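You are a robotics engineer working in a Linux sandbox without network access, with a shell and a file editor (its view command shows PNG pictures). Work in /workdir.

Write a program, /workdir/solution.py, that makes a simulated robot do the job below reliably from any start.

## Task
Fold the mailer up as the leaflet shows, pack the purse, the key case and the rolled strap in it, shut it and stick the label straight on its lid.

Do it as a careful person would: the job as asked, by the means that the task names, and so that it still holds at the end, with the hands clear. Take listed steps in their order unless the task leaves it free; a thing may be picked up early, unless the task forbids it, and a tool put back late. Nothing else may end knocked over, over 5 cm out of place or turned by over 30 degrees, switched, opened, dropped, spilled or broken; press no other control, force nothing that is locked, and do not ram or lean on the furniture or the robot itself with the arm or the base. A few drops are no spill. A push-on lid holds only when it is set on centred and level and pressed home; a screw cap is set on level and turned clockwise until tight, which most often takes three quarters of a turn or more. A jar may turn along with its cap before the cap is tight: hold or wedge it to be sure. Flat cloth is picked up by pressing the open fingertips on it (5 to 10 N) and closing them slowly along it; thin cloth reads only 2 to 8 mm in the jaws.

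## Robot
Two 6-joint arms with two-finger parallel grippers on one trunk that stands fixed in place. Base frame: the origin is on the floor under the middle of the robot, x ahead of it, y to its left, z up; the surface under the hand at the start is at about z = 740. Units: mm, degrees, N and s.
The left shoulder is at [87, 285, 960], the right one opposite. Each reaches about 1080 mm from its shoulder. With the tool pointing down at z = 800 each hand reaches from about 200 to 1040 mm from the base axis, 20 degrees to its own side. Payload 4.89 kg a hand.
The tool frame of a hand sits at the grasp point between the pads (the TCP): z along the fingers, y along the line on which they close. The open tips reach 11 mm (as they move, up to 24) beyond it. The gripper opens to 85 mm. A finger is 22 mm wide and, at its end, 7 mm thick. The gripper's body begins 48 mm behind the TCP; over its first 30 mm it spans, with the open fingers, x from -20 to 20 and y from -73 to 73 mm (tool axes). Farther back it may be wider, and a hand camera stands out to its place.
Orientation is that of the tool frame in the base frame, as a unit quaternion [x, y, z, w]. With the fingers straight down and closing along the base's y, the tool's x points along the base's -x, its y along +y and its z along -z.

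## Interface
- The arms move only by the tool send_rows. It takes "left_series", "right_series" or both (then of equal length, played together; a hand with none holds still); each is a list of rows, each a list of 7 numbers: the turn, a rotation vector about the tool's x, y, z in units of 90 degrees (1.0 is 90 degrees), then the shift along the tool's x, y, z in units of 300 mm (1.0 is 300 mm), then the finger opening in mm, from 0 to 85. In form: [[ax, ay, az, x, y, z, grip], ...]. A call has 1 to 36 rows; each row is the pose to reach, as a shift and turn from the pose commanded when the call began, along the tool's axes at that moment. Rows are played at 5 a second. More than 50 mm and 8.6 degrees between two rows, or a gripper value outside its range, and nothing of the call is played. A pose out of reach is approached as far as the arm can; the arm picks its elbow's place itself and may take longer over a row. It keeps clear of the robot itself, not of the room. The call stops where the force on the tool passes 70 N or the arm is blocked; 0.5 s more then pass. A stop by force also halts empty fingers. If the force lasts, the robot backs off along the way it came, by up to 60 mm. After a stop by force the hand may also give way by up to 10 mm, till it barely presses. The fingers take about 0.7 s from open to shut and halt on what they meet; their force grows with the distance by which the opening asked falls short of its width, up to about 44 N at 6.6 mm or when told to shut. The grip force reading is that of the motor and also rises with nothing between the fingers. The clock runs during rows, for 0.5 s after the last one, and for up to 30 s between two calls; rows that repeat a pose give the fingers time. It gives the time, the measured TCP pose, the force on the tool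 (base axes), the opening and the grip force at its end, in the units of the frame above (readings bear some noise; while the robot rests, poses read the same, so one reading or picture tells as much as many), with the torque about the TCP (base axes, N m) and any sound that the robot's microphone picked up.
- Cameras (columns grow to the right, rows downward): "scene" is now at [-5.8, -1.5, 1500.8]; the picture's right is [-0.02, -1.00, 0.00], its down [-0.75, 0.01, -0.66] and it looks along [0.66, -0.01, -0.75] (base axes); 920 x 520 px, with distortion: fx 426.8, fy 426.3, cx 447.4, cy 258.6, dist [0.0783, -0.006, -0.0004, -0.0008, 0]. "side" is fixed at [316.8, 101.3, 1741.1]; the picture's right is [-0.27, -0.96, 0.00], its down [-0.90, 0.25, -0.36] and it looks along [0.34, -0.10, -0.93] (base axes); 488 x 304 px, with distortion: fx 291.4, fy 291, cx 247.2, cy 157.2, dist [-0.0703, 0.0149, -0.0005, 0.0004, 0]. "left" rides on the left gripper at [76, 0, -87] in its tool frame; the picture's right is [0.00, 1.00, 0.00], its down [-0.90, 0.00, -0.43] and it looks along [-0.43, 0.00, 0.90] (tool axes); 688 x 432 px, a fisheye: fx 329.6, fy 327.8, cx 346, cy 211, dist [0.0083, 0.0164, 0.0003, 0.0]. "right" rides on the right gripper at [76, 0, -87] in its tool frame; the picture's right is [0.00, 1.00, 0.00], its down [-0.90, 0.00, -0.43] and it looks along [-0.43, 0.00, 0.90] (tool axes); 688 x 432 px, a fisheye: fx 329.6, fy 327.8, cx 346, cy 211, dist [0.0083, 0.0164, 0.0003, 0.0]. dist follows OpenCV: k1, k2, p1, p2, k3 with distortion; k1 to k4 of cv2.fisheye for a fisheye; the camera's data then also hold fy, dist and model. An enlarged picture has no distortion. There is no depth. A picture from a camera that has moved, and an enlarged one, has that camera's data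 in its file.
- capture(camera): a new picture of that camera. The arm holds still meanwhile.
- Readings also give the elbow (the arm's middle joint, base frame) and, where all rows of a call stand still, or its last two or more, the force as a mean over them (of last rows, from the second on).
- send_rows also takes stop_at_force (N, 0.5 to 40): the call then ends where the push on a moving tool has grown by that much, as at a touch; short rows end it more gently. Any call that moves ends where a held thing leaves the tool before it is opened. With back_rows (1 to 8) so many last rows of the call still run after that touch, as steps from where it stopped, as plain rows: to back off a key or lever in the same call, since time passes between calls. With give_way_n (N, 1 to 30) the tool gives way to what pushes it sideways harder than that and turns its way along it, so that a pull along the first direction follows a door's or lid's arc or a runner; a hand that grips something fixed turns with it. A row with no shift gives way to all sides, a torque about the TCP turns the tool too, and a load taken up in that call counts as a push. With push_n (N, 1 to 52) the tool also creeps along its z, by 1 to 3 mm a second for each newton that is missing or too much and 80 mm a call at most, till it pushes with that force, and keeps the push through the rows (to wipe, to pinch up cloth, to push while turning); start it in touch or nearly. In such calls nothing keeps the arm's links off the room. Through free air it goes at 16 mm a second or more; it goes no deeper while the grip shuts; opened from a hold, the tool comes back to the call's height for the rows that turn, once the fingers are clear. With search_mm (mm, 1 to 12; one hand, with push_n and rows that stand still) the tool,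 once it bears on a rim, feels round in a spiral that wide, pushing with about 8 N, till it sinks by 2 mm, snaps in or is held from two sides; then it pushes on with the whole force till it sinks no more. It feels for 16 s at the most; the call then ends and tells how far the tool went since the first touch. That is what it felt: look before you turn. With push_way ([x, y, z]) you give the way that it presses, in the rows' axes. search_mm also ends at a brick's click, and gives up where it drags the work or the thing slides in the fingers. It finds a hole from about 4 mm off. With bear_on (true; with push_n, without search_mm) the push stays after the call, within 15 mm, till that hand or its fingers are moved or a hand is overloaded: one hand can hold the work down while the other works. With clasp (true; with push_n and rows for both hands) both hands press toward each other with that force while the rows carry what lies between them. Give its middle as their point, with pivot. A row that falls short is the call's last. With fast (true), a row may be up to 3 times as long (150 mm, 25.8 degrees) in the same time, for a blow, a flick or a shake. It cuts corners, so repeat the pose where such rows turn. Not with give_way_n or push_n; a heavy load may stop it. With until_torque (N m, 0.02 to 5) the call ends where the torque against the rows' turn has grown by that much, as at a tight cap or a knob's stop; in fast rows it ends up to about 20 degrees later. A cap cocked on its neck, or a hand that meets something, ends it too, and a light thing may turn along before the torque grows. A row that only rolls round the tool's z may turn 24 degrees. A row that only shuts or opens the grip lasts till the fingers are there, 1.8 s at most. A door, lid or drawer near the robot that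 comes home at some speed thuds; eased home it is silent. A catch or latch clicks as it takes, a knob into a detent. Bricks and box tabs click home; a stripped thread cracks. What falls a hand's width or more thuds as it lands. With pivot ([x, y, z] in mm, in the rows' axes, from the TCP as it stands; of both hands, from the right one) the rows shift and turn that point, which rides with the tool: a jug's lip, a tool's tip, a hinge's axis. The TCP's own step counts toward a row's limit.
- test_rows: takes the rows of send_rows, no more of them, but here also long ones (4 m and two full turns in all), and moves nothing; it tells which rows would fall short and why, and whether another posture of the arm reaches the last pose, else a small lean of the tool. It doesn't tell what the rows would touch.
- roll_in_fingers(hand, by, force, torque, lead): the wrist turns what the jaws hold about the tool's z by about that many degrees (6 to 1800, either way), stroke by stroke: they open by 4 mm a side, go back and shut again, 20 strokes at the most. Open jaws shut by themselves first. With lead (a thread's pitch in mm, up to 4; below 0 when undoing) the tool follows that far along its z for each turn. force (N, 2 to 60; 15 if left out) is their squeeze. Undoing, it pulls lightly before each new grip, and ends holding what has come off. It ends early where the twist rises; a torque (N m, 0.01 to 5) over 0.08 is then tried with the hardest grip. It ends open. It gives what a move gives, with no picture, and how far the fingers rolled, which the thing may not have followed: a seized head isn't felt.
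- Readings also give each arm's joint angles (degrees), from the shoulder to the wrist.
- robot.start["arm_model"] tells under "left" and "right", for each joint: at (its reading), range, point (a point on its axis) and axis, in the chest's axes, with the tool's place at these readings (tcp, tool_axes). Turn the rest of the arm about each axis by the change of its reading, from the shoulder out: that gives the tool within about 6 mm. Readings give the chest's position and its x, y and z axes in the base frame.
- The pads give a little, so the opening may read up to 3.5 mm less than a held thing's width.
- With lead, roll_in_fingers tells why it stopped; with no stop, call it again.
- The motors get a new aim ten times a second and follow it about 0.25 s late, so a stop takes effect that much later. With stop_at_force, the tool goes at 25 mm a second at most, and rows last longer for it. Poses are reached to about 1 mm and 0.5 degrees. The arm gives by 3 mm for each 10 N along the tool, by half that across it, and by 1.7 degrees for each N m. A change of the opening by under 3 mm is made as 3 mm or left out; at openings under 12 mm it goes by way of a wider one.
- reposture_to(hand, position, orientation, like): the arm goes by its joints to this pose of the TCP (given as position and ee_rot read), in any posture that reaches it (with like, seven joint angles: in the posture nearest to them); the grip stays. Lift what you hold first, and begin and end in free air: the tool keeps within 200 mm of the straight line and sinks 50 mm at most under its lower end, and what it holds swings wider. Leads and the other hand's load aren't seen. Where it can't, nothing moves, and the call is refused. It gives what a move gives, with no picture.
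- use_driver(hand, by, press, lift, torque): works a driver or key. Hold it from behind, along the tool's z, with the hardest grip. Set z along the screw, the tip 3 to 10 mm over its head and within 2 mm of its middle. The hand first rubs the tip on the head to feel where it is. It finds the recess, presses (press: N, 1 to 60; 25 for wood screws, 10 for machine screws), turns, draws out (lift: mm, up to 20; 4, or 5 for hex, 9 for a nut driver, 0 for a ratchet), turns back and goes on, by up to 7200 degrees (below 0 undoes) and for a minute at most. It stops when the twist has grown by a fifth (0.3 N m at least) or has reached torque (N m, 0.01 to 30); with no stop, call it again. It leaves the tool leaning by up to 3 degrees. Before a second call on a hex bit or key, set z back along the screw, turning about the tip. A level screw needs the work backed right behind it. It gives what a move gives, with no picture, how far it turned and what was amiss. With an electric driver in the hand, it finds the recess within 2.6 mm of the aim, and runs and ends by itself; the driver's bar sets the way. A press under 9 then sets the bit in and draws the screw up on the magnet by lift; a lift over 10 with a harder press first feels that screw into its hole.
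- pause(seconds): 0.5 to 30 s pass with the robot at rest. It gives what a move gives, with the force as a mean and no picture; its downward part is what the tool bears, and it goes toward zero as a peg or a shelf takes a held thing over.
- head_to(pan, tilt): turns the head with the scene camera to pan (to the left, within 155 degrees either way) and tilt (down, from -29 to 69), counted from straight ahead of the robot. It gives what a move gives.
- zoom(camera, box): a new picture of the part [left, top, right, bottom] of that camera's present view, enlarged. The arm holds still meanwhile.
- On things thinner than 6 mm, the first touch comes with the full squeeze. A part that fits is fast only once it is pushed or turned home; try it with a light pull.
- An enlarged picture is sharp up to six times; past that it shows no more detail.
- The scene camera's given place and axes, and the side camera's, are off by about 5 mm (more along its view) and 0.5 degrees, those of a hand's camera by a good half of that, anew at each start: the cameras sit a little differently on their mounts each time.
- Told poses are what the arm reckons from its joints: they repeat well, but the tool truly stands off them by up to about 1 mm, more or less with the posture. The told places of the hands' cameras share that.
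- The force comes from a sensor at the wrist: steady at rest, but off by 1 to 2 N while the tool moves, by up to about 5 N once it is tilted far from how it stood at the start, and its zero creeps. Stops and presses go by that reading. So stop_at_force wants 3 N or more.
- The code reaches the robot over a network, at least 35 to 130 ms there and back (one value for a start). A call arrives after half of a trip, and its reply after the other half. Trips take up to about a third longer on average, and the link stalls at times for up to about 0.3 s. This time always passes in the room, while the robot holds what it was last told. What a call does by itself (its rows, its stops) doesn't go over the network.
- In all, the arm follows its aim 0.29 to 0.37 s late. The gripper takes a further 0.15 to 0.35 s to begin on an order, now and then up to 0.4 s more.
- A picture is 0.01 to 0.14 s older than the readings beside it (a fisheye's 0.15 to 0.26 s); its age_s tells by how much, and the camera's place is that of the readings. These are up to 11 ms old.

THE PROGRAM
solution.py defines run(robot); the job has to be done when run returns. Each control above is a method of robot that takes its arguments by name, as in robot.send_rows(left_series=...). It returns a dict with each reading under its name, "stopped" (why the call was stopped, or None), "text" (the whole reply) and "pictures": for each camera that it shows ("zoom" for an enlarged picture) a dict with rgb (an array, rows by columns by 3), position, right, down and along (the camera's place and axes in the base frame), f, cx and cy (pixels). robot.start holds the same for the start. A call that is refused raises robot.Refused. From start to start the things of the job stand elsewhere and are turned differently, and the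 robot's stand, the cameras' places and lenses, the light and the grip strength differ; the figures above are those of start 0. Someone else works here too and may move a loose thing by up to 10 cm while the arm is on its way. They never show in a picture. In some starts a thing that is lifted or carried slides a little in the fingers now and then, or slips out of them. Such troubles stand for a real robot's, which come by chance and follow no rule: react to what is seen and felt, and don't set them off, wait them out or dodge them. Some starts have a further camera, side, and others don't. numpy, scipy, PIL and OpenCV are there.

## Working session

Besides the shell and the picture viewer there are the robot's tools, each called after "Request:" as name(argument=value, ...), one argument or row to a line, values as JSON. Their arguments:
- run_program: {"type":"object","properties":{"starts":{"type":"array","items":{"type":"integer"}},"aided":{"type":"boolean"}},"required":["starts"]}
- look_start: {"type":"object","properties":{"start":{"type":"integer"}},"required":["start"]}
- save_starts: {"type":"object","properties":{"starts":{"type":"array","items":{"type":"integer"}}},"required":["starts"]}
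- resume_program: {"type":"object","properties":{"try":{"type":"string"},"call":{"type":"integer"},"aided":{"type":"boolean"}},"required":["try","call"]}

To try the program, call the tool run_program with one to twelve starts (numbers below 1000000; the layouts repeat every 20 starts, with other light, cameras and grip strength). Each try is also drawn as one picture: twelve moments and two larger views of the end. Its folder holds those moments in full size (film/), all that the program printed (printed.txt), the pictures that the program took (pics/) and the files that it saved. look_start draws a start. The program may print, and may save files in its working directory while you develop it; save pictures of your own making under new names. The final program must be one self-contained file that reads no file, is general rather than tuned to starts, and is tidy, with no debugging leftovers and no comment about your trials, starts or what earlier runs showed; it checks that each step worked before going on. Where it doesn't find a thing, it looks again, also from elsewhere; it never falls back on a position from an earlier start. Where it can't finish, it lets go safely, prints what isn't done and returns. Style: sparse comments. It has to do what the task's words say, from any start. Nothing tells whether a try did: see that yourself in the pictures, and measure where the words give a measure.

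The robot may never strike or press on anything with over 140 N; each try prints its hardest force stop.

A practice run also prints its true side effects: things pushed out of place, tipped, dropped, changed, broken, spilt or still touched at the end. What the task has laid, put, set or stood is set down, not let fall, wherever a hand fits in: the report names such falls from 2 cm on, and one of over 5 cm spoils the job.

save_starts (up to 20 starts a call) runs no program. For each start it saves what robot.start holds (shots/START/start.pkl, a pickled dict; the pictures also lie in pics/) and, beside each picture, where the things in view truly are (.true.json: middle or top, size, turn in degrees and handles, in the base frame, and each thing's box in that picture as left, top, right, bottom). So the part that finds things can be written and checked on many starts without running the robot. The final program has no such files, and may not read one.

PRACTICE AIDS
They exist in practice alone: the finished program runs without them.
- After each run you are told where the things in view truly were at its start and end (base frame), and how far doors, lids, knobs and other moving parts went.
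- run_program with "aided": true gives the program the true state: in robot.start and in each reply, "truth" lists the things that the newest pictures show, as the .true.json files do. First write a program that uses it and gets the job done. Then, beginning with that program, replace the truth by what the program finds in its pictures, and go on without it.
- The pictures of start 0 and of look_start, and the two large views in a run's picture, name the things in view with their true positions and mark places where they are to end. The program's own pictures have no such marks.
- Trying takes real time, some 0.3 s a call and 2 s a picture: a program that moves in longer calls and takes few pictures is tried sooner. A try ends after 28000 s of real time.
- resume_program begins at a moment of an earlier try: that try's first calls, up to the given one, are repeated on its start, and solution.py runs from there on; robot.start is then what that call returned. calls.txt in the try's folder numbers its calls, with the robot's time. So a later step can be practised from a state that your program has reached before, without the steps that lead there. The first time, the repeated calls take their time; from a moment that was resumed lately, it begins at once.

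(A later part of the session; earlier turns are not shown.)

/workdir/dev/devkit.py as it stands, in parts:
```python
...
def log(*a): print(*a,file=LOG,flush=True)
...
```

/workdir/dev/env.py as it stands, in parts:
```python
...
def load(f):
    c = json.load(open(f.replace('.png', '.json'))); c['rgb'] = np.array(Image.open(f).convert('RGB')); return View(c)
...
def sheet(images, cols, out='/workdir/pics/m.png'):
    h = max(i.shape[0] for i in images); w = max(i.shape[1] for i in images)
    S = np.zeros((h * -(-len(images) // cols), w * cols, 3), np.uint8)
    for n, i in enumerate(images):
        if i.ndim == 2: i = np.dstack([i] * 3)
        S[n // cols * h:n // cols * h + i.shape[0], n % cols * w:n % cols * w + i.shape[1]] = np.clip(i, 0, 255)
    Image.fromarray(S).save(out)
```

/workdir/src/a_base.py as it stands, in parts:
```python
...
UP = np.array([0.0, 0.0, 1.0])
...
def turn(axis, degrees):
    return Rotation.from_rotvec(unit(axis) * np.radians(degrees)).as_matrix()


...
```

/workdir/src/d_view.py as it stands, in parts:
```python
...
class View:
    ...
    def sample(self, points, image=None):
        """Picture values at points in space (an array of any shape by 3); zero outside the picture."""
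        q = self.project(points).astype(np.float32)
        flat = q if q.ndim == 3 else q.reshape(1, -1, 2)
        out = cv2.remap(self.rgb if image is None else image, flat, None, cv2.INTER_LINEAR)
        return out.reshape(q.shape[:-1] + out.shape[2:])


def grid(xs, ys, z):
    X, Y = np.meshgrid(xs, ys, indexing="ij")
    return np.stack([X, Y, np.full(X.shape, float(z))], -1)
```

```bash
cd /workdir && cat dev/s3.py dev/s4.py dev/s5.py dev/m.py dev/mk.sh dev/show.sh dev/env.py dev/clear.py
```

```text
def local(r, t):
    return r.axes.T @ (np.array(t['centre']) - r.origin), wrap(t['yaw'] - np.degrees(np.arctan2(r.axes[1, 0], r.axes[0, 0])))

def pack(r, name, across, turned, to, lean, tilt=0, bite=13.5):
    t = truth(r)[name]; c, yaw = local(r, t); high = t['size'][2]
    yaw = 0 if name == 'rolled strap' else wrap(yaw + turned, 180)
    R = stance(0, 0, lean); Q = turn(UP, yaw) @ R
    p = np.array([c[0], c[1], 9 + high - bite + abs(lean) * 0.1]); g = min(85, across + 24)
    gate = ([-215, -25, 105], R)
    r.go('left', gate, (p + UP * 90, Q, g), (p + UP * 30,), (p,), (None, None, across - 9), (None,), (None,), (None,)); state(r, 'grip')
    T = turn([0, 1, 0], tilt); edge = np.array([to[0] + np.sign(tilt) * (across / 2 - 4), to[1], 3])
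    q = edge + T @ ([*to, p[2] - 6] - edge)
    if r.go('left', (p + UP * 30,), (p + UP * 90,), gate, ([q[0] * 0.7, min(q[1], -10), 100], T @ R), (q + [-q[0] * 0.15, 0, 30],), (q + UP * 6,), (None,), carrying=True): raise Trouble('slip')
    state(r, 'over')
    r.go('left', (q - UP * 4,), stop_at_force=4); state(r, 'down'); log(truth(r).get(name))
    r.go('left', (r.tip('left') + UP, None, r.width('left') + 6), (None,), (None,), (None,)); state(r, 'open')
    r.go('left', (q + T @ UP * 30,), ([q[0] * 0.7, min(q[1], -10), 110], R)); snap(r, half=150, c=(0, 0, 30), tag='packed')
    log(local(r, truth(r)[name]))

ERECT = {'front': 90, 'back': 90, **{f'{s} {n}': 90 for s in SIDE.values() for n in ('front ear', 'back ear', 'outer', 'top', 'inner')}}

def probe(r, hand, *way):
    rows = r.rows(hand, way, 150, 25)
    t = r.robot.test_rows(**{hand + '_series': r.series(hand, rows)})['text']
    return len(rows), t

def hold_front(r, s, u=28, z=28):
    hand, R = HAND[s], stance(90 * s, 20 * s)
    at = np.array([s * u, -54, z * 1.0])
    r.go(hand, (at + [s * 25, -5, 70], R, 30), (at + [0, -1, 0],), (at, None, 10), (at, None, 0), (None,), (None,), (None,))
    state(r, 'pinch')

def on_tuck(tuck, lid=0, phi=40, back=0):
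    R = turn([1, 0, 0], lid + tuck) @ stance(90, phi)
    return on_panel('tuck', {**ERECT, 'lid': lid, 'tuck': tuck}, 35, 212 + 16) - R[:, 2] * back, R

def fold_tuck(r, most=92):
    r.go('right', (*on_tuck(0, back=75), 40), on_tuck(0), (None, None, 10), (None, None, 0), (None,), (None,), (None,)); state(r, 'pinch')
    r.go('right', *[on_tuck(a) for a in np.linspace(0, most, 14)[1:]]); snap(r, tag='tuck')
    r.go('right', *[on_tuck(a) for a in np.linspace(most, most * 0.55, 7)[1:]], (None, None, 24), (None,), (None,), on_tuck(most * 0.55, back=70)); snap(r, tag='off')

def wing_way(s, most=172, lid=0):
    K = [-10, 45, 90, 135, 175]
    R = lambda a: stance(0, s * np.interp(a, K, [12, 25, 33, 29, 22]), np.interp(a, K, [18, 10, -4, -25, -36]))
    angles = np.r_[-10:most - 5:12, most]
    return angles, sweep(SIDE[s] + ' wing', SIDE[s] + ' wing', angles, (s * 117, 156), R, folds={**ERECT, 'lid': lid})

def fold_wing(r, s, most=172):
    _, way = wing_way(s, most)
    p0, R0 = way[0]
    r.go(HAND[s], ([s * 190, 0, 150], R0, 0), (p0 + [s * 55, 15, 10],), (p0 + [0, 10, 0],), *way[:5]); state(r, 'w40')
    r.go(HAND[s], *way[5:9]); state(r, 'w86')
    r.go(HAND[s], *way[9:13]); state(r, 'w134')
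    r.go(HAND[s], *way[13:]); snap(r, tag='wing')
    wait(r, 4); state(r, 'held')
    r.go(HAND[s], *way[-3:5:-2], (way[6][0] + [s * 50, 0, 20],)); snap(r, tag='off')

def release_front(r, s):
    hand = HAND[s]; t = r.tip(hand)
    r.go(hand, (t, None, 10), (t, None, 26), (None,), (None,), (t + [s * 20, -3, 55],))

def shut_way():
    way = []
    for th in np.r_[-3, 0:71:5]:
        b = np.interp(th, [-3, 0, 15, 30, 45, 55, 62, 70], [42, 50, 68, 85, 100, 108, 109, 105])
        R = stance(90, 0, np.interp(th, [0, 15, 30, 45, 55, 70], [30, 26, 14, 0, -9, -22]))
        way.append((th, b, touching('tuck', {**ERECT, 'lid': th, 'tuck': b}, (0, 212 + 29), R, 40, 1, gap=np.interp(th, [0, 45], [0, -3])), R, 40))
    return way

def on_lid(th, grip, lean, l=72, gap=0):
    R = stance(90, 0, lean)
    return touching('lid', {**ERECT, 'lid': th}, (0, 108.5 + l), R, grip, -1, gap=gap), R, grip

def shut(r):
    way = [w[2:] for w in shut_way()]
    RL = stance(-90, -32, 38)
    stop = touching('back', ERECT, (0, 54 + 36), RL)
    r.move({'right': [([60, -40, 230], stance(90, 0, 10), 40), (way[0][0] + [0, 8, 25], way[0][1])],
            'left': [([-190, 20, 130], None, 0), ([-170, 120, 110], RL), (stop + [-20, 30, 15],), (stop + [0, 5, 0],), (stop + [0, -4, 0],)]}); snap(r, tag='ready')
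    for i in range(0, 16, 2):
        r.go('right', *way[i:i + 2], step=10)
        if i in (6, 12, 14): snap(r, half=160, tag=f'shut{i}')
        else: state(r, f'shut{i}')
    r.go('right', on_lid(70, 64, -22, 66), (None,), (None,), step=3); state(r, 'open')
    r.go('right', on_lid(80, 64, -24, 70), step=5); state(r, 'down')
    r.go('right', on_lid(90, 64, -26, 72), step=5); state(r, 'down')
    r.go('right', on_lid(95, 64, -26, 72), step=5); state(r, 'down')
    wait(r, 10); state(r)
    r.move({'right': [(r.tip('right') + UP * 8,), (r.tip('right') + [0, -10, 40],), ([200, -80, 150],)], 'left': [(stop + [-20, 30, 15],)]}); snap(r, half=160, tag='left')
    wait(r, 10); state(r)

def lab(r, tag):
    t = truth(r).get('label')
    log(tag, 'label', t and (r.axes.T @ (np.array(t['centre']) - r.origin), t['yaw'], t['tilt'], t['foot_top_z']))

def level(tilt, skew):
    return turn([1, 0, 0], -tilt) @ turn(UP, skew) @ stance(90, 0, -90)

def take_label(r, skew, tilt=32, bite=13):
    R = level(tilt, skew)
    at = np.array([0, bite - 23 + 1, 72.]); up = np.array([0, 23, 75.]) + turn([1, 0, 0], -tilt) @ [0, bite - 46, 0]
    r.go('right', ([0, -20, 160], stance(90, 0, -40), 30), (at - R[:, 2] * 30, R), (at - R[:, 2] * 12,), (at,), (None,)); snap(r, half=90, c=(0, 0, 75), tag='in'); lab(r, 'in')
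    r.go('right', (at + [0, 1, 9], None, 30), (up - UP * 3, None, 10), (None,), (None,), step=4); state(r, 'lift'); lab(r, 'lift')
    r.go('right', (up, None, 0), (None,), (None,), (None,)); snap(r, half=90, c=(0, 0, 75), tag='shut'); lab(r, 'shut')
    r.go('right', (up + [0, -5, 25],), step=8); snap(r, half=90, c=(0, 0, 75), tag='up'); lab(r, 'up')

def lay_label(r, skew, bite=13, slope=30):
    R = level(slope, skew); top = 55.8
    p = np.array([20, 25, top]) + turn([1, 0, 0], -slope) @ [0, bite - 46, 0]
    low = np.array([20, 25 - 15.3 - 15.2, top + 9.5])
    RL = stance(0, 0, 30); at = np.array([20, 13, top + 3])
    r.move({'right': [(r.tip('right') + UP * 10,), (p + UP * 60, R), (p + UP * 8,), (None,)], 'left': [([-100, 80, 150], RL, 44), (at + [0, 35, 45],)]}, carrying=True)
    snap(r, half=110, c=(0, 0, 57), tag='over'); lab(r, 'over')
    r.go('right', (p,), (low,), (None,), step=2, carrying=True); snap(r, half=110, c=(0, 0, 57), tag='touch'); lab(r, 'touch')
    r.go('left', (at + UP * 14,), (at + UP * 3,), (None,)); r.bear('left', 10); snap(r, half=110, c=(0, 0, 57), tag='bear'); lab(r, 'bear')
    out = -R[:, 2]
    r.go('right', (low + UP * 4.3 - [0, 2.5, 0], None, 10), (None,), (None,), (None,)); state(r, 'open'); lab(r, 'open')
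    r.shift('right', [0, -24, 3], step=3); state(r, 'out'); lab(r, 'out')
    r.go('right', ([30, -40, 110],), ([170, -40, 150], stance(90, 10), 0)); snap(r, half=110, c=(0, 0, 57), tag='out'); lab(r, 'out')
    let_go(r, 'left', 75); lab(r, 'off')
    for v in (2, -13):
        r.go('left', ([20, v, 75], stance()), ([20, v, top + 3],), (None,)); r.bear('left', 10, 4); state(r, 'dab'); let_go(r, 'left', 75); lab(r, 'dab')
    r.go('left', ([-90, 0, 90], stance(-90, -20), 0), ([-90, 0, 65],), (None,)); r.bear('left', 18); snap(r, half=110, c=(0, 0, 57), tag='hold')
    for v in (17, 2, -13):
        r.go('right', ([-12, v, 80], stance(0, 12)), ([-12, v, top + 3],), (None,))
        r.go('right', *[(None,)] * 4, ([52, v, top + 3],), step=8, push_n=8, push_way=-UP); state(r, 'rub'); lab(r, 'rub')
        let_go(r, 'right', 80)
    r.go('right', ([170, -40, 150],)); let_go(r, 'left', 150); snap(r, half=110, c=(0, 0, 57), tag='end'); lab(r, 'end')

def main(r):
    r.go('left', ([-200, 60, 150], stance()))
    r.set_frame(633, -272, -82)
    take_label(r, 0)
    r.set_frame(*BOX)
    lay_label(r, 0)
#!/bin/bash
cd /workdir; cat src/[a-c]_*.py dev/devkit.py "$@" > solution.py; python3 -m py_compile solution.py
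#!/bin/bash
cd /workdir; d=$(ls -d runs/*/ | tail -1); cat $d/log.txt | sed -E "${F:-s/xxxx//}"; n=${3:-$(grep -c '\*$' $d/log.txt)}; python3 dev/mont.py pics/m.png ${1:-3} ${2:-600} $(ls $d/pics/*.png | grep -v /000_ | tail -$n)
import glob, json, pickle
from PIL import Image
for _f in sorted(glob.glob('/workdir/src/*.py')): exec(compile(open(_f).read(), _f, 'exec'))
np.set_printoptions(precision=1, suppress=True, linewidth=200)
def load(f):
    c = json.load(open(f.replace('.png', '.json'))); c['rgb'] = np.array(Image.open(f).convert('RGB')); return View(c)
def things(k):
    T = {}
    for f in glob.glob(f'/workdir/shots/{k}/pics/*.true.json'):
        for t in json.load(open(f))['things']: T[t['name']] = t
    return T
def sheet(images, cols, out='/workdir/pics/m.png'):
    h = max(i.shape[0] for i in images); w = max(i.shape[1] for i in images)
    S = np.zeros((h * -(-len(images) // cols), w * cols, 3), np.uint8)
    for n, i in enumerate(images):
        if i.ndim == 2: i = np.dstack([i] * 3)
        S[n // cols * h:n // cols * h + i.shape[0], n % cols * w:n % cols * w + i.shape[1]] = np.clip(i, 0, 255)
    Image.fromarray(S).save(out)
"""Offline clearance checks: hand cloud against the mailer's panels and boxes."""
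import numpy as np, functools
exec(open('/workdir/src/a_base.py').read()); exec(open('/workdir/src/b_model.py').read())
np.set_printoptions(precision=1, suppress=True, linewidth=200)
@functools.lru_cache(None)
def cloud(g):
    P=[]; sh=24-tip_reach(g)
    for d in np.r_[0,1.5,3,5,6,7:113:2]:
        o=np.interp(d+sh*(d>49),[0,6,7,39,49,92,102,112],[g/2+6.5,g/2+6.5,g/2+13,g/2+13,30+.42*g,62+.13*g,62+.13*g,37])
        i=g/2 if d<42 else max(0,np.interp(d,[42,72-sh],[g/2,0 if g<30 else 15])) if d<72-sh else 0
        w=np.interp(d,[0,1.5,3,5,39,44],[6,9.6,10.6,11,11,13.5])
        for s in(-1,1):
            for y in np.linspace(i,o,max(2,int((o-i)/3))):
                ww=19.5 if d>42 and y<20+g/2*np.interp(d,[42,95],[1,0]) else w
                if d>80 and y<30: ww=max(ww,np.interp(d,[90,112],[19.5,32]))
                for x in((-ww,0,ww) if y not in(i,o) else np.linspace(-ww,ww,7)): P.append([x,s*y,-d])
    for d in np.r_[112:320:4]-sh:
        r=np.interp(d+sh,[112,160,200,215],[37.5,38,42,58])
        P+=[[r*np.cos(a),r*np.sin(a),-d] for a in np.arange(0,6.28,.1)]
    for x in np.r_[62:101:4]:
        for y in(-13,0,13): P+=[[x,y,-d+sh] for d in np.r_[104:145:4]]
    for x in np.r_[36:70:4]: P+=[[x,y,-d+sh] for y in(-6,6) for d in(122,132,142)]
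    for x in(-57,-47): P+=[[x,y,-d+sh] for y in np.r_[-20:21:5] for d in np.r_[104:151:4]]
    return np.array(P)
def poly_dist(outline,q):
    e=np.roll(outline,-1,0)-outline; rel=q[:,None]-outline
    t=np.clip((rel*e).sum(2)/(e*e).sum(1),0,1)
    return np.where(inside(outline,q),0,np.linalg.norm(rel-t[...,None]*e,axis=2).min(1))
def gaps(tip,R,g,folds,mind=0):
    C=cloud(round(g)); C=C[-C[:,2]>=mind]; W=C@R.T+tip; out={}
    for n in NET:
        P,t=panel_pose(n,folds); L=(W-t)@P
        k=np.abs(L[:,2])<40
        if not k.any(): continue
        d=np.hypot(poly_dist(NET[n][3],L[k,:2]),np.maximum(np.abs(L[k,2])-1.5,0)); i=d.argmin()
        out[n]=(d[i],C[k][i])
    out['table']=(W[:,2].min(),C[W[:,2].argmin()])
    return out
def report(rows,limit=7,skip=('table',),mind=0):
    """rows: (label,tip,R,grip,folds)"""
    for lab,tip,R,g,f in rows:
        G=gaps(np.array(tip,float),R,g,f,mind)
        print(f'{lab!s:>6} {np.round(tip)}',*[f"| {n} {d:.1f} d{-c[2]:.0f}" for n,(d,c) in G.items() if d<limit and n not in skip])
def depth_behind(tip,R,g,folds,name):
    """how far the hand reaches behind (outer side) / in front of a panel's mid plane, within its outline"""
    W=cloud(round(g))@R.T+tip; P,t=panel_pose(name,folds); L=(W-t)@P; k=inside(NET[name][3],L[:,:2])
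    return (L[k,2].min(),L[k,2].max()) if k.any() else (np.nan,np.nan)
def extent(rows):
    W=np.vstack([cloud(round(g))@R.T+np.array(tip) for _,tip,R,g,_ in rows]); return W
```

View /workdir/start0/pics/000_scene.png

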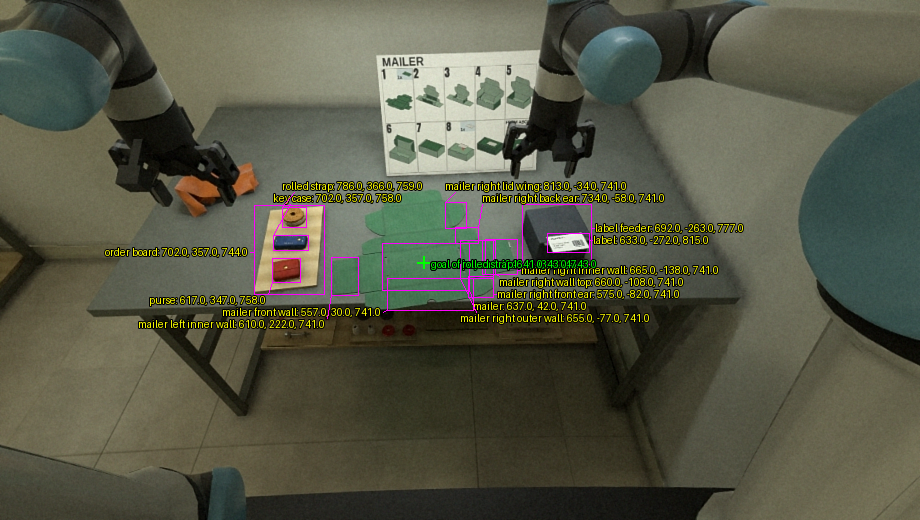

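```bash
cd /workdir && cat dev/t2.py; python3 - <<'E'
import json
L=json.load(open('dev/layouts.json'))
for k,v in L.items():
    T=v['T']
    print(k, round(v['xe']), 'mailer',[round(x) for x in T['mailer']['centre'][:2]],round(T['mailer']['yaw']), {n:([round(x) for x in t['centre'][:2]],round(t['yaw'])) for n,t in T.items() if n in ('label','purse','key case','rolled strap')})
print(L['0']['T'].keys()); print(L['0']['board'],L['0']['feeder'],L['0']['label'])
for n,t in L['0']['T'].items(): print(n,t)
E
```

```text
exec(open('/workdir/dev/env.py').read())
ims=[];L={}
for k in range(20):
    v=load(f'shots/{k}/pics/000_scene.png'); T=things(k)
    xs=np.arange(300,1000,1.); ys=np.arange(-600,600,4.)
    best=None
    g=cv2.cvtColor(v.rgb,cv2.COLOR_RGB2GRAY).astype(np.float32)
    for ang in np.arange(-4,4.1,.25):
        G=grid(xs,ys,740); G[...,0]+=G[...,1]*np.tan(np.radians(ang))
        I=np.log(v.sample(G,g)+5)
        d=np.median(I[6:]-I[:-6],axis=1)[:int(T['mailer']['centre'][0]-60-300)]
        i=d.argmax()
        if best is None or d[i]>best[0]: best=(d[i],xs[i+3],ang)
    xe=best[1]
    def corners(t):
        R=turn(UP,t['yaw']); a,b=t['size'][:2]
        return np.array([t['centre']+R@[x*a/2,y*b/2,0] for x,y in((1,1),(1,-1),(-1,-1),(-1,1))])[:,:2]
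    if 'order board' not in T:
        a,b=np.array(T['purse']['centre']),np.array(T['rolled strap']['centre']); T['order board']=dict(centre=((a+b)/2).tolist(),size=[130,260,9],yaw=float(np.degrees(np.arctan2(*(b-a)[1::-1]))+90))
    if 'label feeder' not in T:
        l=T['label']; T['label feeder']=dict(centre=(l['centre']+turn(UP,l['yaw'])@[0,59.5,-38]).tolist(),size=[120,118,75],yaw=l['yaw'])
    B,F,La=(corners(T[n]) for n in('order board','label feeder','label'))
    L[k]=dict(xe=xe,ang=best[2],board=B.tolist(),feeder=F.tolist(),label=La.tolist(),T=T)
    print(k,np.round(best,2),'mailer',T['mailer']['centre'][0]-xe,T['mailer']['centre'][1],'board ymin',B[:,1].min().round(),'xmin',(B[:,0].min()-xe).round(),'feeder ymax',F[:,1].max().round(),'at x',(F[F[:,1].argmax(),0]-xe).round(),'xmin',(F[:,0].min()-xe).round(),'label xmin',(La[:,0].min()-xe).round(),'gap',(B[:,1].min()-F[:,1].max()).round())
json.dump(L,open('dev/layouts.json','w'))
0 533 mailer [637, 42] -81 {'purse': ([617, 347], -77), 'key case': ([702, 357], -88), 'rolled strap': ([786, 366], 97), 'label': ([633, -272], -82)}
1 588 mailer [743, 129] -54 {'purse': ([686, 429], -70), 'key case': ([769, 449], -81), 'rolled strap': ([851, 470], 104), 'label': ([788, -222], -101)}
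2 481 mailer [637, -108] -124 {'purse': ([776, 301], 106), 'key case': ([693, 287], 95), 'rolled strap': ([609, 272], -80), 'label': ([649, -373], -119)}
3 439 mailer [564, -8] -98 {'purse': ([680, 302], 100), 'key case': ([595, 295], 89), 'rolled strap': ([510, 288], -86), 'label': ([642, -375], -70)}
4 436 mailer [619, 61] -128 {'purse': ([660, 383], -84), 'key case': ([745, 384], -95), 'rolled strap': ([830, 385], 90), 'label': ([576, -242], -90)}
5 431 mailer [550, 15] -70 {'purse': ([561, 342], 11), 'key case': ([554, 426], 0), 'rolled strap': ([548, 511], -175), 'label': ([607, -271], -106)}
6 489 mailer [594, 2] -100 {'purse': ([576, 299], -83), 'key case': ([661, 301], -94), 'rolled strap': ([746, 303], 91), 'label': ([705, -266], -110)}
7 488 mailer [651, 22] -88 {'purse': ([669, 380], -87), 'key case': ([754, 376], -98), 'rolled strap': ([839, 372], 87), 'label': ([688, -280], -76)}
8 574 mailer [672, -120] -95 {'purse': ([753, 269], -90), 'key case': ([837, 260], -101), 'rolled strap': ([922, 252], 84), 'label': ([773, -428], -102)}
9 437 mailer [579, 62] -82 {'purse': ([606, 460], -103), 'key case': ([687, 433], -114), 'rolled strap': ([768, 406], 71), 'label': ([588, -226], -96)}
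10 480 mailer [632, 38] -85 {'purse': ([753, 323], 80), 'key case': ([671, 346], 69), 'rolled strap': ([589, 370], -106), 'label': ([674, -359], -79)}
11 488 mailer [639, 181] -127 {'purse': ([747, 443], 96), 'key case': ([662, 443], 85), 'rolled strap': ([577, 444], -90), 'label': ([596, -219], -103)}
12 389 mailer [482, -22] -84 {'purse': ([493, 284], -75), 'key case': ([578, 297], -86), 'rolled strap': ([662, 309], 99), 'label': ([510, -365], -90)}
13 484 mailer [625, -47] -78 {'purse': ([793, 372], 100), 'key case': ([708, 366], 89), 'rolled strap': ([623, 361], -86), 'label': ([719, -238], -126)}
14 586 mailer [684, 69] -105 {'purse': ([702, 385], -81), 'key case': ([787, 389], -92), 'rolled strap': ([872, 394], 93), 'label': ([752, -240], -94)}
15 487 mailer [632, 46] -106 {'purse': ([711, 411], 93), 'key case': ([626, 416], 82), 'rolled strap': ([541, 421], -93), 'label': ([670, -239], -112)}
16 379 mailer [500, -76] -103 {'purse': ([466, 251], -67), 'key case': ([547, 275], -78), 'rolled strap': ([628, 300], 107), 'label': ([593, -388], -91)}
17 495 mailer [621, -69] -94 {'purse': ([830, 273], 99), 'key case': ([745, 269], 88), 'rolled strap': ([660, 264], -87), 'label': ([707, -266], -120)}
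18 433 mailer [597, 71] -84 {'purse': ([822, 329], 74), 'key case': ([743, 361], 63), 'rolled strap': ([665, 393], -112), 'label': ([627, -300], -91)}
19 538 mailer [697, -22] -123 {'purse': ([722, 445], 176), 'key case': ([707, 361], 165), 'rolled strap': ([692, 278], -10), 'label': ([666, -299], -126)}
dict_keys(['mailer', 'purse', 'mailer inside', 'key case', 'rolled strap', 'label', 'label feeder', 'mailer right inner wall', 'mailer right wall top', 'mailer right front ear', 'mailer right outer wall', 'mailer right back ear', 'mailer front wall', 'mailer left inner wall', 'order board', 'mailer right lid wing'])
[[838.9525070347065, 308.3275147859832], [580.8905076079627, 276.6414855006449], [565.0474929652935, 405.6724852140168], [823.1094923920373, 437.3585144993551]] [[758.7762021133566, -314.20487116785034], [641.9245700018513, -330.62729708113807], [625.2237978866434, -211.79512883214966], [742.0754299981487, -195.37270291886193]] [[661.3430896194587, -308.4097414275813], [615.7907584573466, -314.8117040717443], [604.6569103805413, -235.5902585724187], [650.2092415426534, -229.18829592825568]]
mailer {'name': 'mailer', 'centre': [637.0, 42.0, 741.0], 'size': [186.0, 108.0, 3.0], 'yaw': -81.0, 'tilt': 0, 'foot_top_z': [740.0, 743.0], 'box': [82, 172, 194, 256]}
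purse {'name': 'purse', 'centre': [617.0, 347.0, 758.0], 'size': [56.0, 50.0, 19.0], 'yaw': -77.0, 'tilt': 0, 'foot_top_z': [749.0, 767.0], 'box': [299, 186, 349, 230]}
mailer inside {'name': 'mailer inside', 'top': [641.0, 43.0, 743.0], 'size': [142.0, 81.0], 'yaw': -81.0}
key case {'name': 'key case', 'centre': [702.0, 357.0, 758.0], 'size': [72.0, 34.0, 18.0], 'yaw': -88.0, 'tilt': 0, 'foot_top_z': [749.0, 767.0], 'box': [307, 250, 359, 276]}
rolled strap {'name': 'rolled strap', 'centre': [786.0, 366.0, 759.0], 'size': [52.0, 52.0, 20.0], 'yaw': 97.0, 'tilt': 0, 'foot_top_z': [749.0, 769.0], 'box': [324, 291, 359, 324]}
label {'name': 'label', 'centre': [633.0, -272.0, 815.0], 'size': [80.0, 46.0, 0.0], 'yaw': -82.0, 'tilt': 0, 'foot_top_z': [815.0, 816.0], 'box': [-22, 216, 7, 245]}
label feeder {'name': 'label feeder', 'centre': [692.0, -263.0, 777.0], 'size': [120.0, 118.0, 75.0], 'yaw': -82.0, 'tilt': 0, 'foot_top_z': [740.0, 815.0], 'box': [-18, 214, 62, 294]}
mailer right inner wall {'name': 'mailer right inner wall', 'centre': [665.0, -138.0, 741.0], 'handles': [[668.0, -157.0, 741.0]], 'moves': 'turns', 'axis': [-0.99, -0.15, 0.0], 'pivot': [661.0, -111.0, 741.0], 'now': 0.0, 'shut_open': [90.0, 0.0], 'box': [45, 201, 85, 255]}
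mailer right wall top {'name': 'mailer right wall top', 'centre': [660.0, -108.0, 741.0], 'moves': 'turns', 'axis': [-0.99, -0.15, 0.0], 'pivot': [660.0, -104.0, 741.0], 'now': 0.0, 'shut_open': [90.0, 0.0], 'box': [61, 201, 86, 252]}
mailer right front ear {'name': 'mailer right front ear', 'centre': [575.0, -82.0, 741.0], 'handles': [[582.0, -100.0, 741.0]], 'moves': 'turns', 'axis': [-0.99, -0.15, 0.0], 'pivot': [570.0, -59.0, 741.0], 'now': -0.0, 'shut_open': [90.0, 0.0], 'box': [57, 163, 83, 197]}
mailer right outer wall {'name': 'mailer right outer wall', 'centre': [655.0, -77.0, 741.0], 'moves': 'turns', 'axis': [-0.99, -0.15, 0.0], 'pivot': [651.0, -50.0, 741.0], 'now': -0.0, 'shut_open': [90.0, 0.0], 'box': [62, 193, 106, 256]}
mailer right back ear {'name': 'mailer right back ear', 'centre': [734.0, -58.0, 741.0], 'handles': [[733.0, -77.0, 741.0]], 'moves': 'turns', 'axis': [-0.99, -0.15, 0.0], 'pivot': [732.0, -34.0, 741.0], 'now': 0.0, 'shut_open': [90.0, 0.0], 'box': [91, 251, 120, 277]}
mailer front wall {'name': 'mailer front wall', 'centre': [557.0, 30.0, 741.0], 'moves': 'turns', 'axis': [-0.15, 0.99, 0.0], 'pivot': [584.0, 34.0, 741.0], 'now': -0.0, 'shut_open': [90.0, 0.0], 'box': [70, 135, 169, 194]}
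mailer left inner wall {'name': 'mailer left inner wall', 'centre': [610.0, 222.0, 741.0], 'handles': [[607.0, 241.0, 741.0]], 'moves': 'turns', 'axis': [0.99, 0.15, 0.0], 'pivot': [614.0, 196.0, 741.0], 'now': 0.0, 'shut_open': [90.0, 0.0], 'box': [206, 161, 262, 234]}
order board {'name': 'order board', 'centre': [702.0, 357.0, 744.0], 'size': [130.0, 260.0, 9.0], 'yaw': -83.0, 'tilt': 0, 'foot_top_z': [740.0, 749.0], 'box': [271, 166, 385, 326]}
mailer right lid wing {'name': 'mailer right lid wing', 'centre': [813.0, -34.0, 741.0], 'handles': [[827.0, -50.0, 741.0]], 'moves': 'turns', 'axis': [-0.99, -0.15, 0.0], 'pivot': [808.0, -15.0, 741.0], 'now': 0.0, 'shut_open': [90.0, 0.0], 'box': [116, 277, 147, 318]}
```

```bash
cd /workdir && cat > dev/t4.py <<'E'
exec(open('/workdir/dev/env.py').read())
np.set_printoptions(precision=2)
L=json.load(open('dev/layouts.json'))
for k in range(20):
    T=L[str(k)]['T']; out=[]
    v=load(f'shots/{k}/pics/000_scene.png')
    lg=np.log(v.rgb.astype(np.float32)+4)
    def col(t,du,dv,z,half=8):
        P=np.array(t['centre'])[:2].tolist()+[0]+ (grid(np.linspace(-half,half,5)+du,np.linspace(-half,half,5)+dv,0)@turn(UP,t['yaw']).T); P[...,2]=z
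        return np.median(v.sample(P,lg).reshape(-1,3),0)
    xe=L[str(k)]['xe']
    tab=np.median(v.sample(grid(np.arange(xe+10,xe+380,10),np.arange(-500,500,10),740),lg).reshape(-1,3),0)
    f=lambda c:'(%5.2f %5.2f %5.2f)'%((c-tab)[1],(c-tab)[0]-(c-tab)[1],(c-tab)[2]-(c-tab)[1])
    print(k,'tab',np.exp(tab).round(),'blank',f(col(T['mailer'],0,0,743,30)),'board',f(col(T['order board'],52,0,749,6)),'strap',f(col(T['rolled strap'],13,13,769,3)),'purse',f(col(T['purse'],0,0,767,15)),'key',f(col(T['key case'],0,0,767,12)),'label',f(col(T['label'],0,0,815,18)),'feeder',f(col(T['label feeder'],0,25,815,20)))
E
python3 dev/t4.py; ls runs/041_start0/pics runs/048_start0/pics | head -60; cat runs/041_start0/pics/000_left.json
```

```text
0 tab [100. 125. 101.] blank ( 0.06 -0.24 -0.10) board ( 0.35  0.32 -0.11) strap ( 0.05  0.52 -0.47) purse (-0.74  1.13 -0.14) key (-0.36 -0.06  0.50) label ( 0.66  0.20  0.16) feeder (-0.44  0.13  0.23)
1 tab [ 92. 109.  89.] blank ( 0.08 -0.23 -0.11) board ( 0.35  0.34 -0.13) strap (-0.02  0.55 -0.41) purse (-0.82  1.19 -0.17) key (-0.46  0.00  0.54) label ( 0.65  0.21  0.16) feeder (-0.43  0.16  0.25)
2 tab [127. 142. 120.] blank ( 0.07 -0.31 -0.11) board ( 0.29  0.27 -0.12) strap ( 0.03  0.46 -0.47) purse (-0.70  1.07 -0.08) key (-0.42 -0.15  0.52) label ( 0.59  0.12  0.16) feeder (-0.48  0.09  0.24)
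3 tab [ 97. 116. 108.] blank ( 0.06 -0.26 -0.14) board ( 0.32  0.28 -0.15) strap ( 0.04  0.47 -0.50) purse (-0.71  1.10 -0.15) key (-0.43 -0.19  0.53) label ( 0.68  0.16  0.11) feeder (-0.31  0.09  0.21)
4 tab [134. 160. 137.] blank ( 0.09 -0.24 -0.09) board ( 0.34  0.28 -0.09) strap ( 0.05  0.47 -0.44) purse (-0.71  1.07 -0.11) key (-0.29  0.07  0.44) label ( 0.48  0.17  0.15) feeder (-0.39  0.13  0.23)
5 tab [117. 140. 113.] blank ( 0.05 -0.22 -0.10) board ( 0.14  0.36 -0.14) strap (-0.24  0.58 -0.48) purse (-0.78  1.18 -0.09) key (-0.55 -0.05  0.53) label ( 0.50  0.19  0.17) feeder (-0.40  0.15  0.24)
6 tab [119. 125. 104.] blank (-0.02 -0.32 -0.17) board ( 0.25  0.23 -0.14) strap ( 0.40  0.23 -0.14) purse (-0.65  1.03 -0.21) key (-0.41 -0.17  0.51) label ( 0.66  0.11  0.15) feeder (-0.32  0.06  0.19)
7 tab [140. 163. 136.] blank ( 0.09 -0.22 -0.11) board ( 0.33  0.27 -0.12) strap (-0.03  0.44 -0.40) purse (-0.74  1.12 -0.10) key (-0.39 -0.06  0.49) label ( 0.46  0.15  0.18) feeder (-0.37  0.14  0.22)
8 tab [115. 123. 100.] blank ( 0.06 -0.30 -0.12) board ( 0.41  0.24 -0.09) strap ( 0.10  0.43 -0.43) purse (-0.64  1.00 -0.14) key (-0.36  0.00  0.46) label ( 0.58  0.11  0.17) feeder (-0.45  0.06  0.22)
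9 tab [104. 125.  98.] blank ( 0.08 -0.22 -0.11) board ( 0.36  0.35 -0.11) strap ( 0.08  0.54 -0.39) purse (-0.82  1.23 -0.07) key (-0.37 -0.03  0.54) label ( 0.63  0.23  0.18) feeder (-0.40  0.17  0.24)
10 tab [ 95. 108.  88.] blank ( 0.09 -0.28 -0.13) board ( 0.33  0.28 -0.14) strap (-0.01  0.44 -0.39) purse (-0.64  1.10 -0.13) key (-0.41 -0.13  0.52) label ( 0.66  0.16  0.14) feeder (-0.46  0.10  0.23)
11 tab [ 86. 114. 100.] blank ( 0.09 -0.17 -0.08) board ( 0.30  0.38 -0.12) strap ( 0.05  0.59 -0.44) purse (-0.71  1.22 -0.08) key (-0.43 -0.02  0.56) label ( 0.52  0.26  0.16) feeder (-0.47  0.20  0.26)
12 tab [102. 112.  95.] blank ( 0.01 -0.27 -0.15) board ( 0.37  0.27 -0.15) strap ( 0.03  0.44 -0.39) purse (-0.84  1.15 -0.14) key (-0.38 -0.10  0.44) label ( 0.53  0.16  0.10) feeder (-0.42  0.09  0.20)
13 tab [100. 112.  95.] blank ( 0.08 -0.29 -0.12) board ( 0.15  0.25 -0.07) strap ( 0.08  0.41 -0.34) purse (-0.68  1.07 -0.13) key (-0.44 -0.17  0.50) label ( 0.74  0.14  0.16) feeder (-0.38  0.09  0.22)
14 tab [101. 118.  94.] blank ( 0.06 -0.27 -0.11) board (-1.38  0.10  0.28) strap ( 0.03  0.50 -0.42) purse (-0.84  1.14 -0.10) key (-0.43 -0.07  0.47) label ( 0.71  0.17  0.18) feeder (-0.40  0.12  0.23)
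15 tab [ 93. 107.  86.] blank ( 0.05 -0.25 -0.10) board ( 0.29  0.31 -0.10) strap (-0.36  0.54 -0.51) purse (-0.74  1.16 -0.14) key (-0.51 -0.12  0.55) label ( 0.70  0.18  0.18) feeder (-0.43  0.13  0.24)
16 tab [ 90. 109.  96.] blank (-0.01 -0.25 -0.12) board ( 0.36  0.27 -0.12) strap ( 0.13  0.50 -0.42) purse (-0.91  1.14 -0.20) key (-0.39  0.03  0.43) label ( 0.67  0.17  0.14) feeder (-0.39  0.10  0.23)
17 tab [109. 123. 104.] blank ( 0.08 -0.32 -0.13) board ( 0.41  0.23 -0.12) strap ( 0.06  0.43 -0.47) purse (-0.72  1.09 -0.12) key (-0.40 -0.19  0.52) label ( 0.59  0.10  0.15) feeder (-0.34  0.07  0.20)
18 tab [ 94. 115. 100.] blank ( 0.11 -0.24 -0.12) board ( 0.20  0.26 -0.05) strap ( 0.07  0.52 -0.48) purse (-0.53  1.06 -0.21) key (-0.35 -0.04  0.48) label ( 0.62  0.21  0.13) feeder (-0.40  0.13  0.21)
19 tab [104. 126. 102.] blank ( 0.07 -0.25 -0.11) board ( 0.27  0.32 -0.11) strap ( 0.03  0.51 -0.43) purse (-0.83  1.16 -0.16) key (-0.49 -0.09  0.56) label ( 0.64  0.19  0.18) feeder (-0.46  0.13  0.24)
runs/041_start0/pics:
138_zoom.json
138_zoom.png
140_scene.json
140_scene.png
141_zoom.json
141_zoom.png
142_scene.json
142_scene.png
143_zoom.json
143_zoom.png
144_scene.json
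144_scene.png
145_zoom.json
145_zoom.png
146_scene.json
146_scene.png
147_zoom.json
147_zoom.png
148_scene.json
148_scene.png
155_zoom.json
155_zoom.png
162_zoom.json
162_zoom.png
168_zoom.json
168_zoom.png
171_zoom.json
171_zoom.png

runs/048_start0/pics:
230_right.json
230_right.png
231_zoom.json
231_zoom.png
233_right.json
233_right.png
234_zoom.json
234_zoom.png
236_right.json
236_right.png
237_zoom.json
237_zoom.png
239_scene.json
239_scene.png
240_zoom.json
240_zoom.pngcat: runs/041_start0/pics/000_left.json: No such file or directory
```

```bash
cd /workdir && python3 - <<'E'
exec(open('/workdir/dev/env.py').read())
v=load('shots/0/pics/000_scene.png')
for p in [(330,200),(200,290),(600,180),(680,280),(420,230),(420,270),(300,130),(570,243)]: print(p,v.rgb[p[1]-2:p[1]+3,p[0]-2:p[0]+3].reshape(-1,3).mean(0))
ims=[v.rgb[120:330,150:720]]
for f in ['runs/041_start0/pics/138_zoom.png','runs/041_start0/pics/141_zoom.png','runs/041_start0/pics/145_zoom.png','runs/048_start0/pics/231_zoom.png','runs/048_start0/pics/234_zoom.png']:
    i=np.array(Image.open(f).convert('RGB')); print(i.shape); ims.append(cv2.resize(i,None,fx=570/i.shape[1],fy=570/i.shape[1]))
sheet(ims,3)
E
cat shots/0/pics/000_left.json
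```

```text
(330, 200) [123.  130.  117.7]
(200, 290) [ 99.9 105.1  91.7]
(600, 180) [ 99.6 104.4  94.3]
(680, 280) [76.8 80.5 70.8]
(420, 230) [ 85.1 133.6  97.8]
(420, 270) [ 78.  125.7  89.9]
(300, 130) [ 95.2 100.4  89.2]
(570, 243) [219.1 225.3 213.6]
(518, 920, 3)
(518, 920, 3)
(518, 920, 3)
(688, 688, 3)
(688, 688, 3)
{"position": [440.2, 373.4, 1140.0], "right": [-0.0014, 1.0, -0.0002], "down": [0.9023, 0.0013, 0.4311], "along": [0.4311, 0.0004, -0.9023], "f": 329.6, "cx": 346.0, "cy": 211.0, "fy": 327.8, "dist": [0.0083, 0.0164, 0.0003, 0.0], "model": "fisheye", "age_s": 0.171}
```

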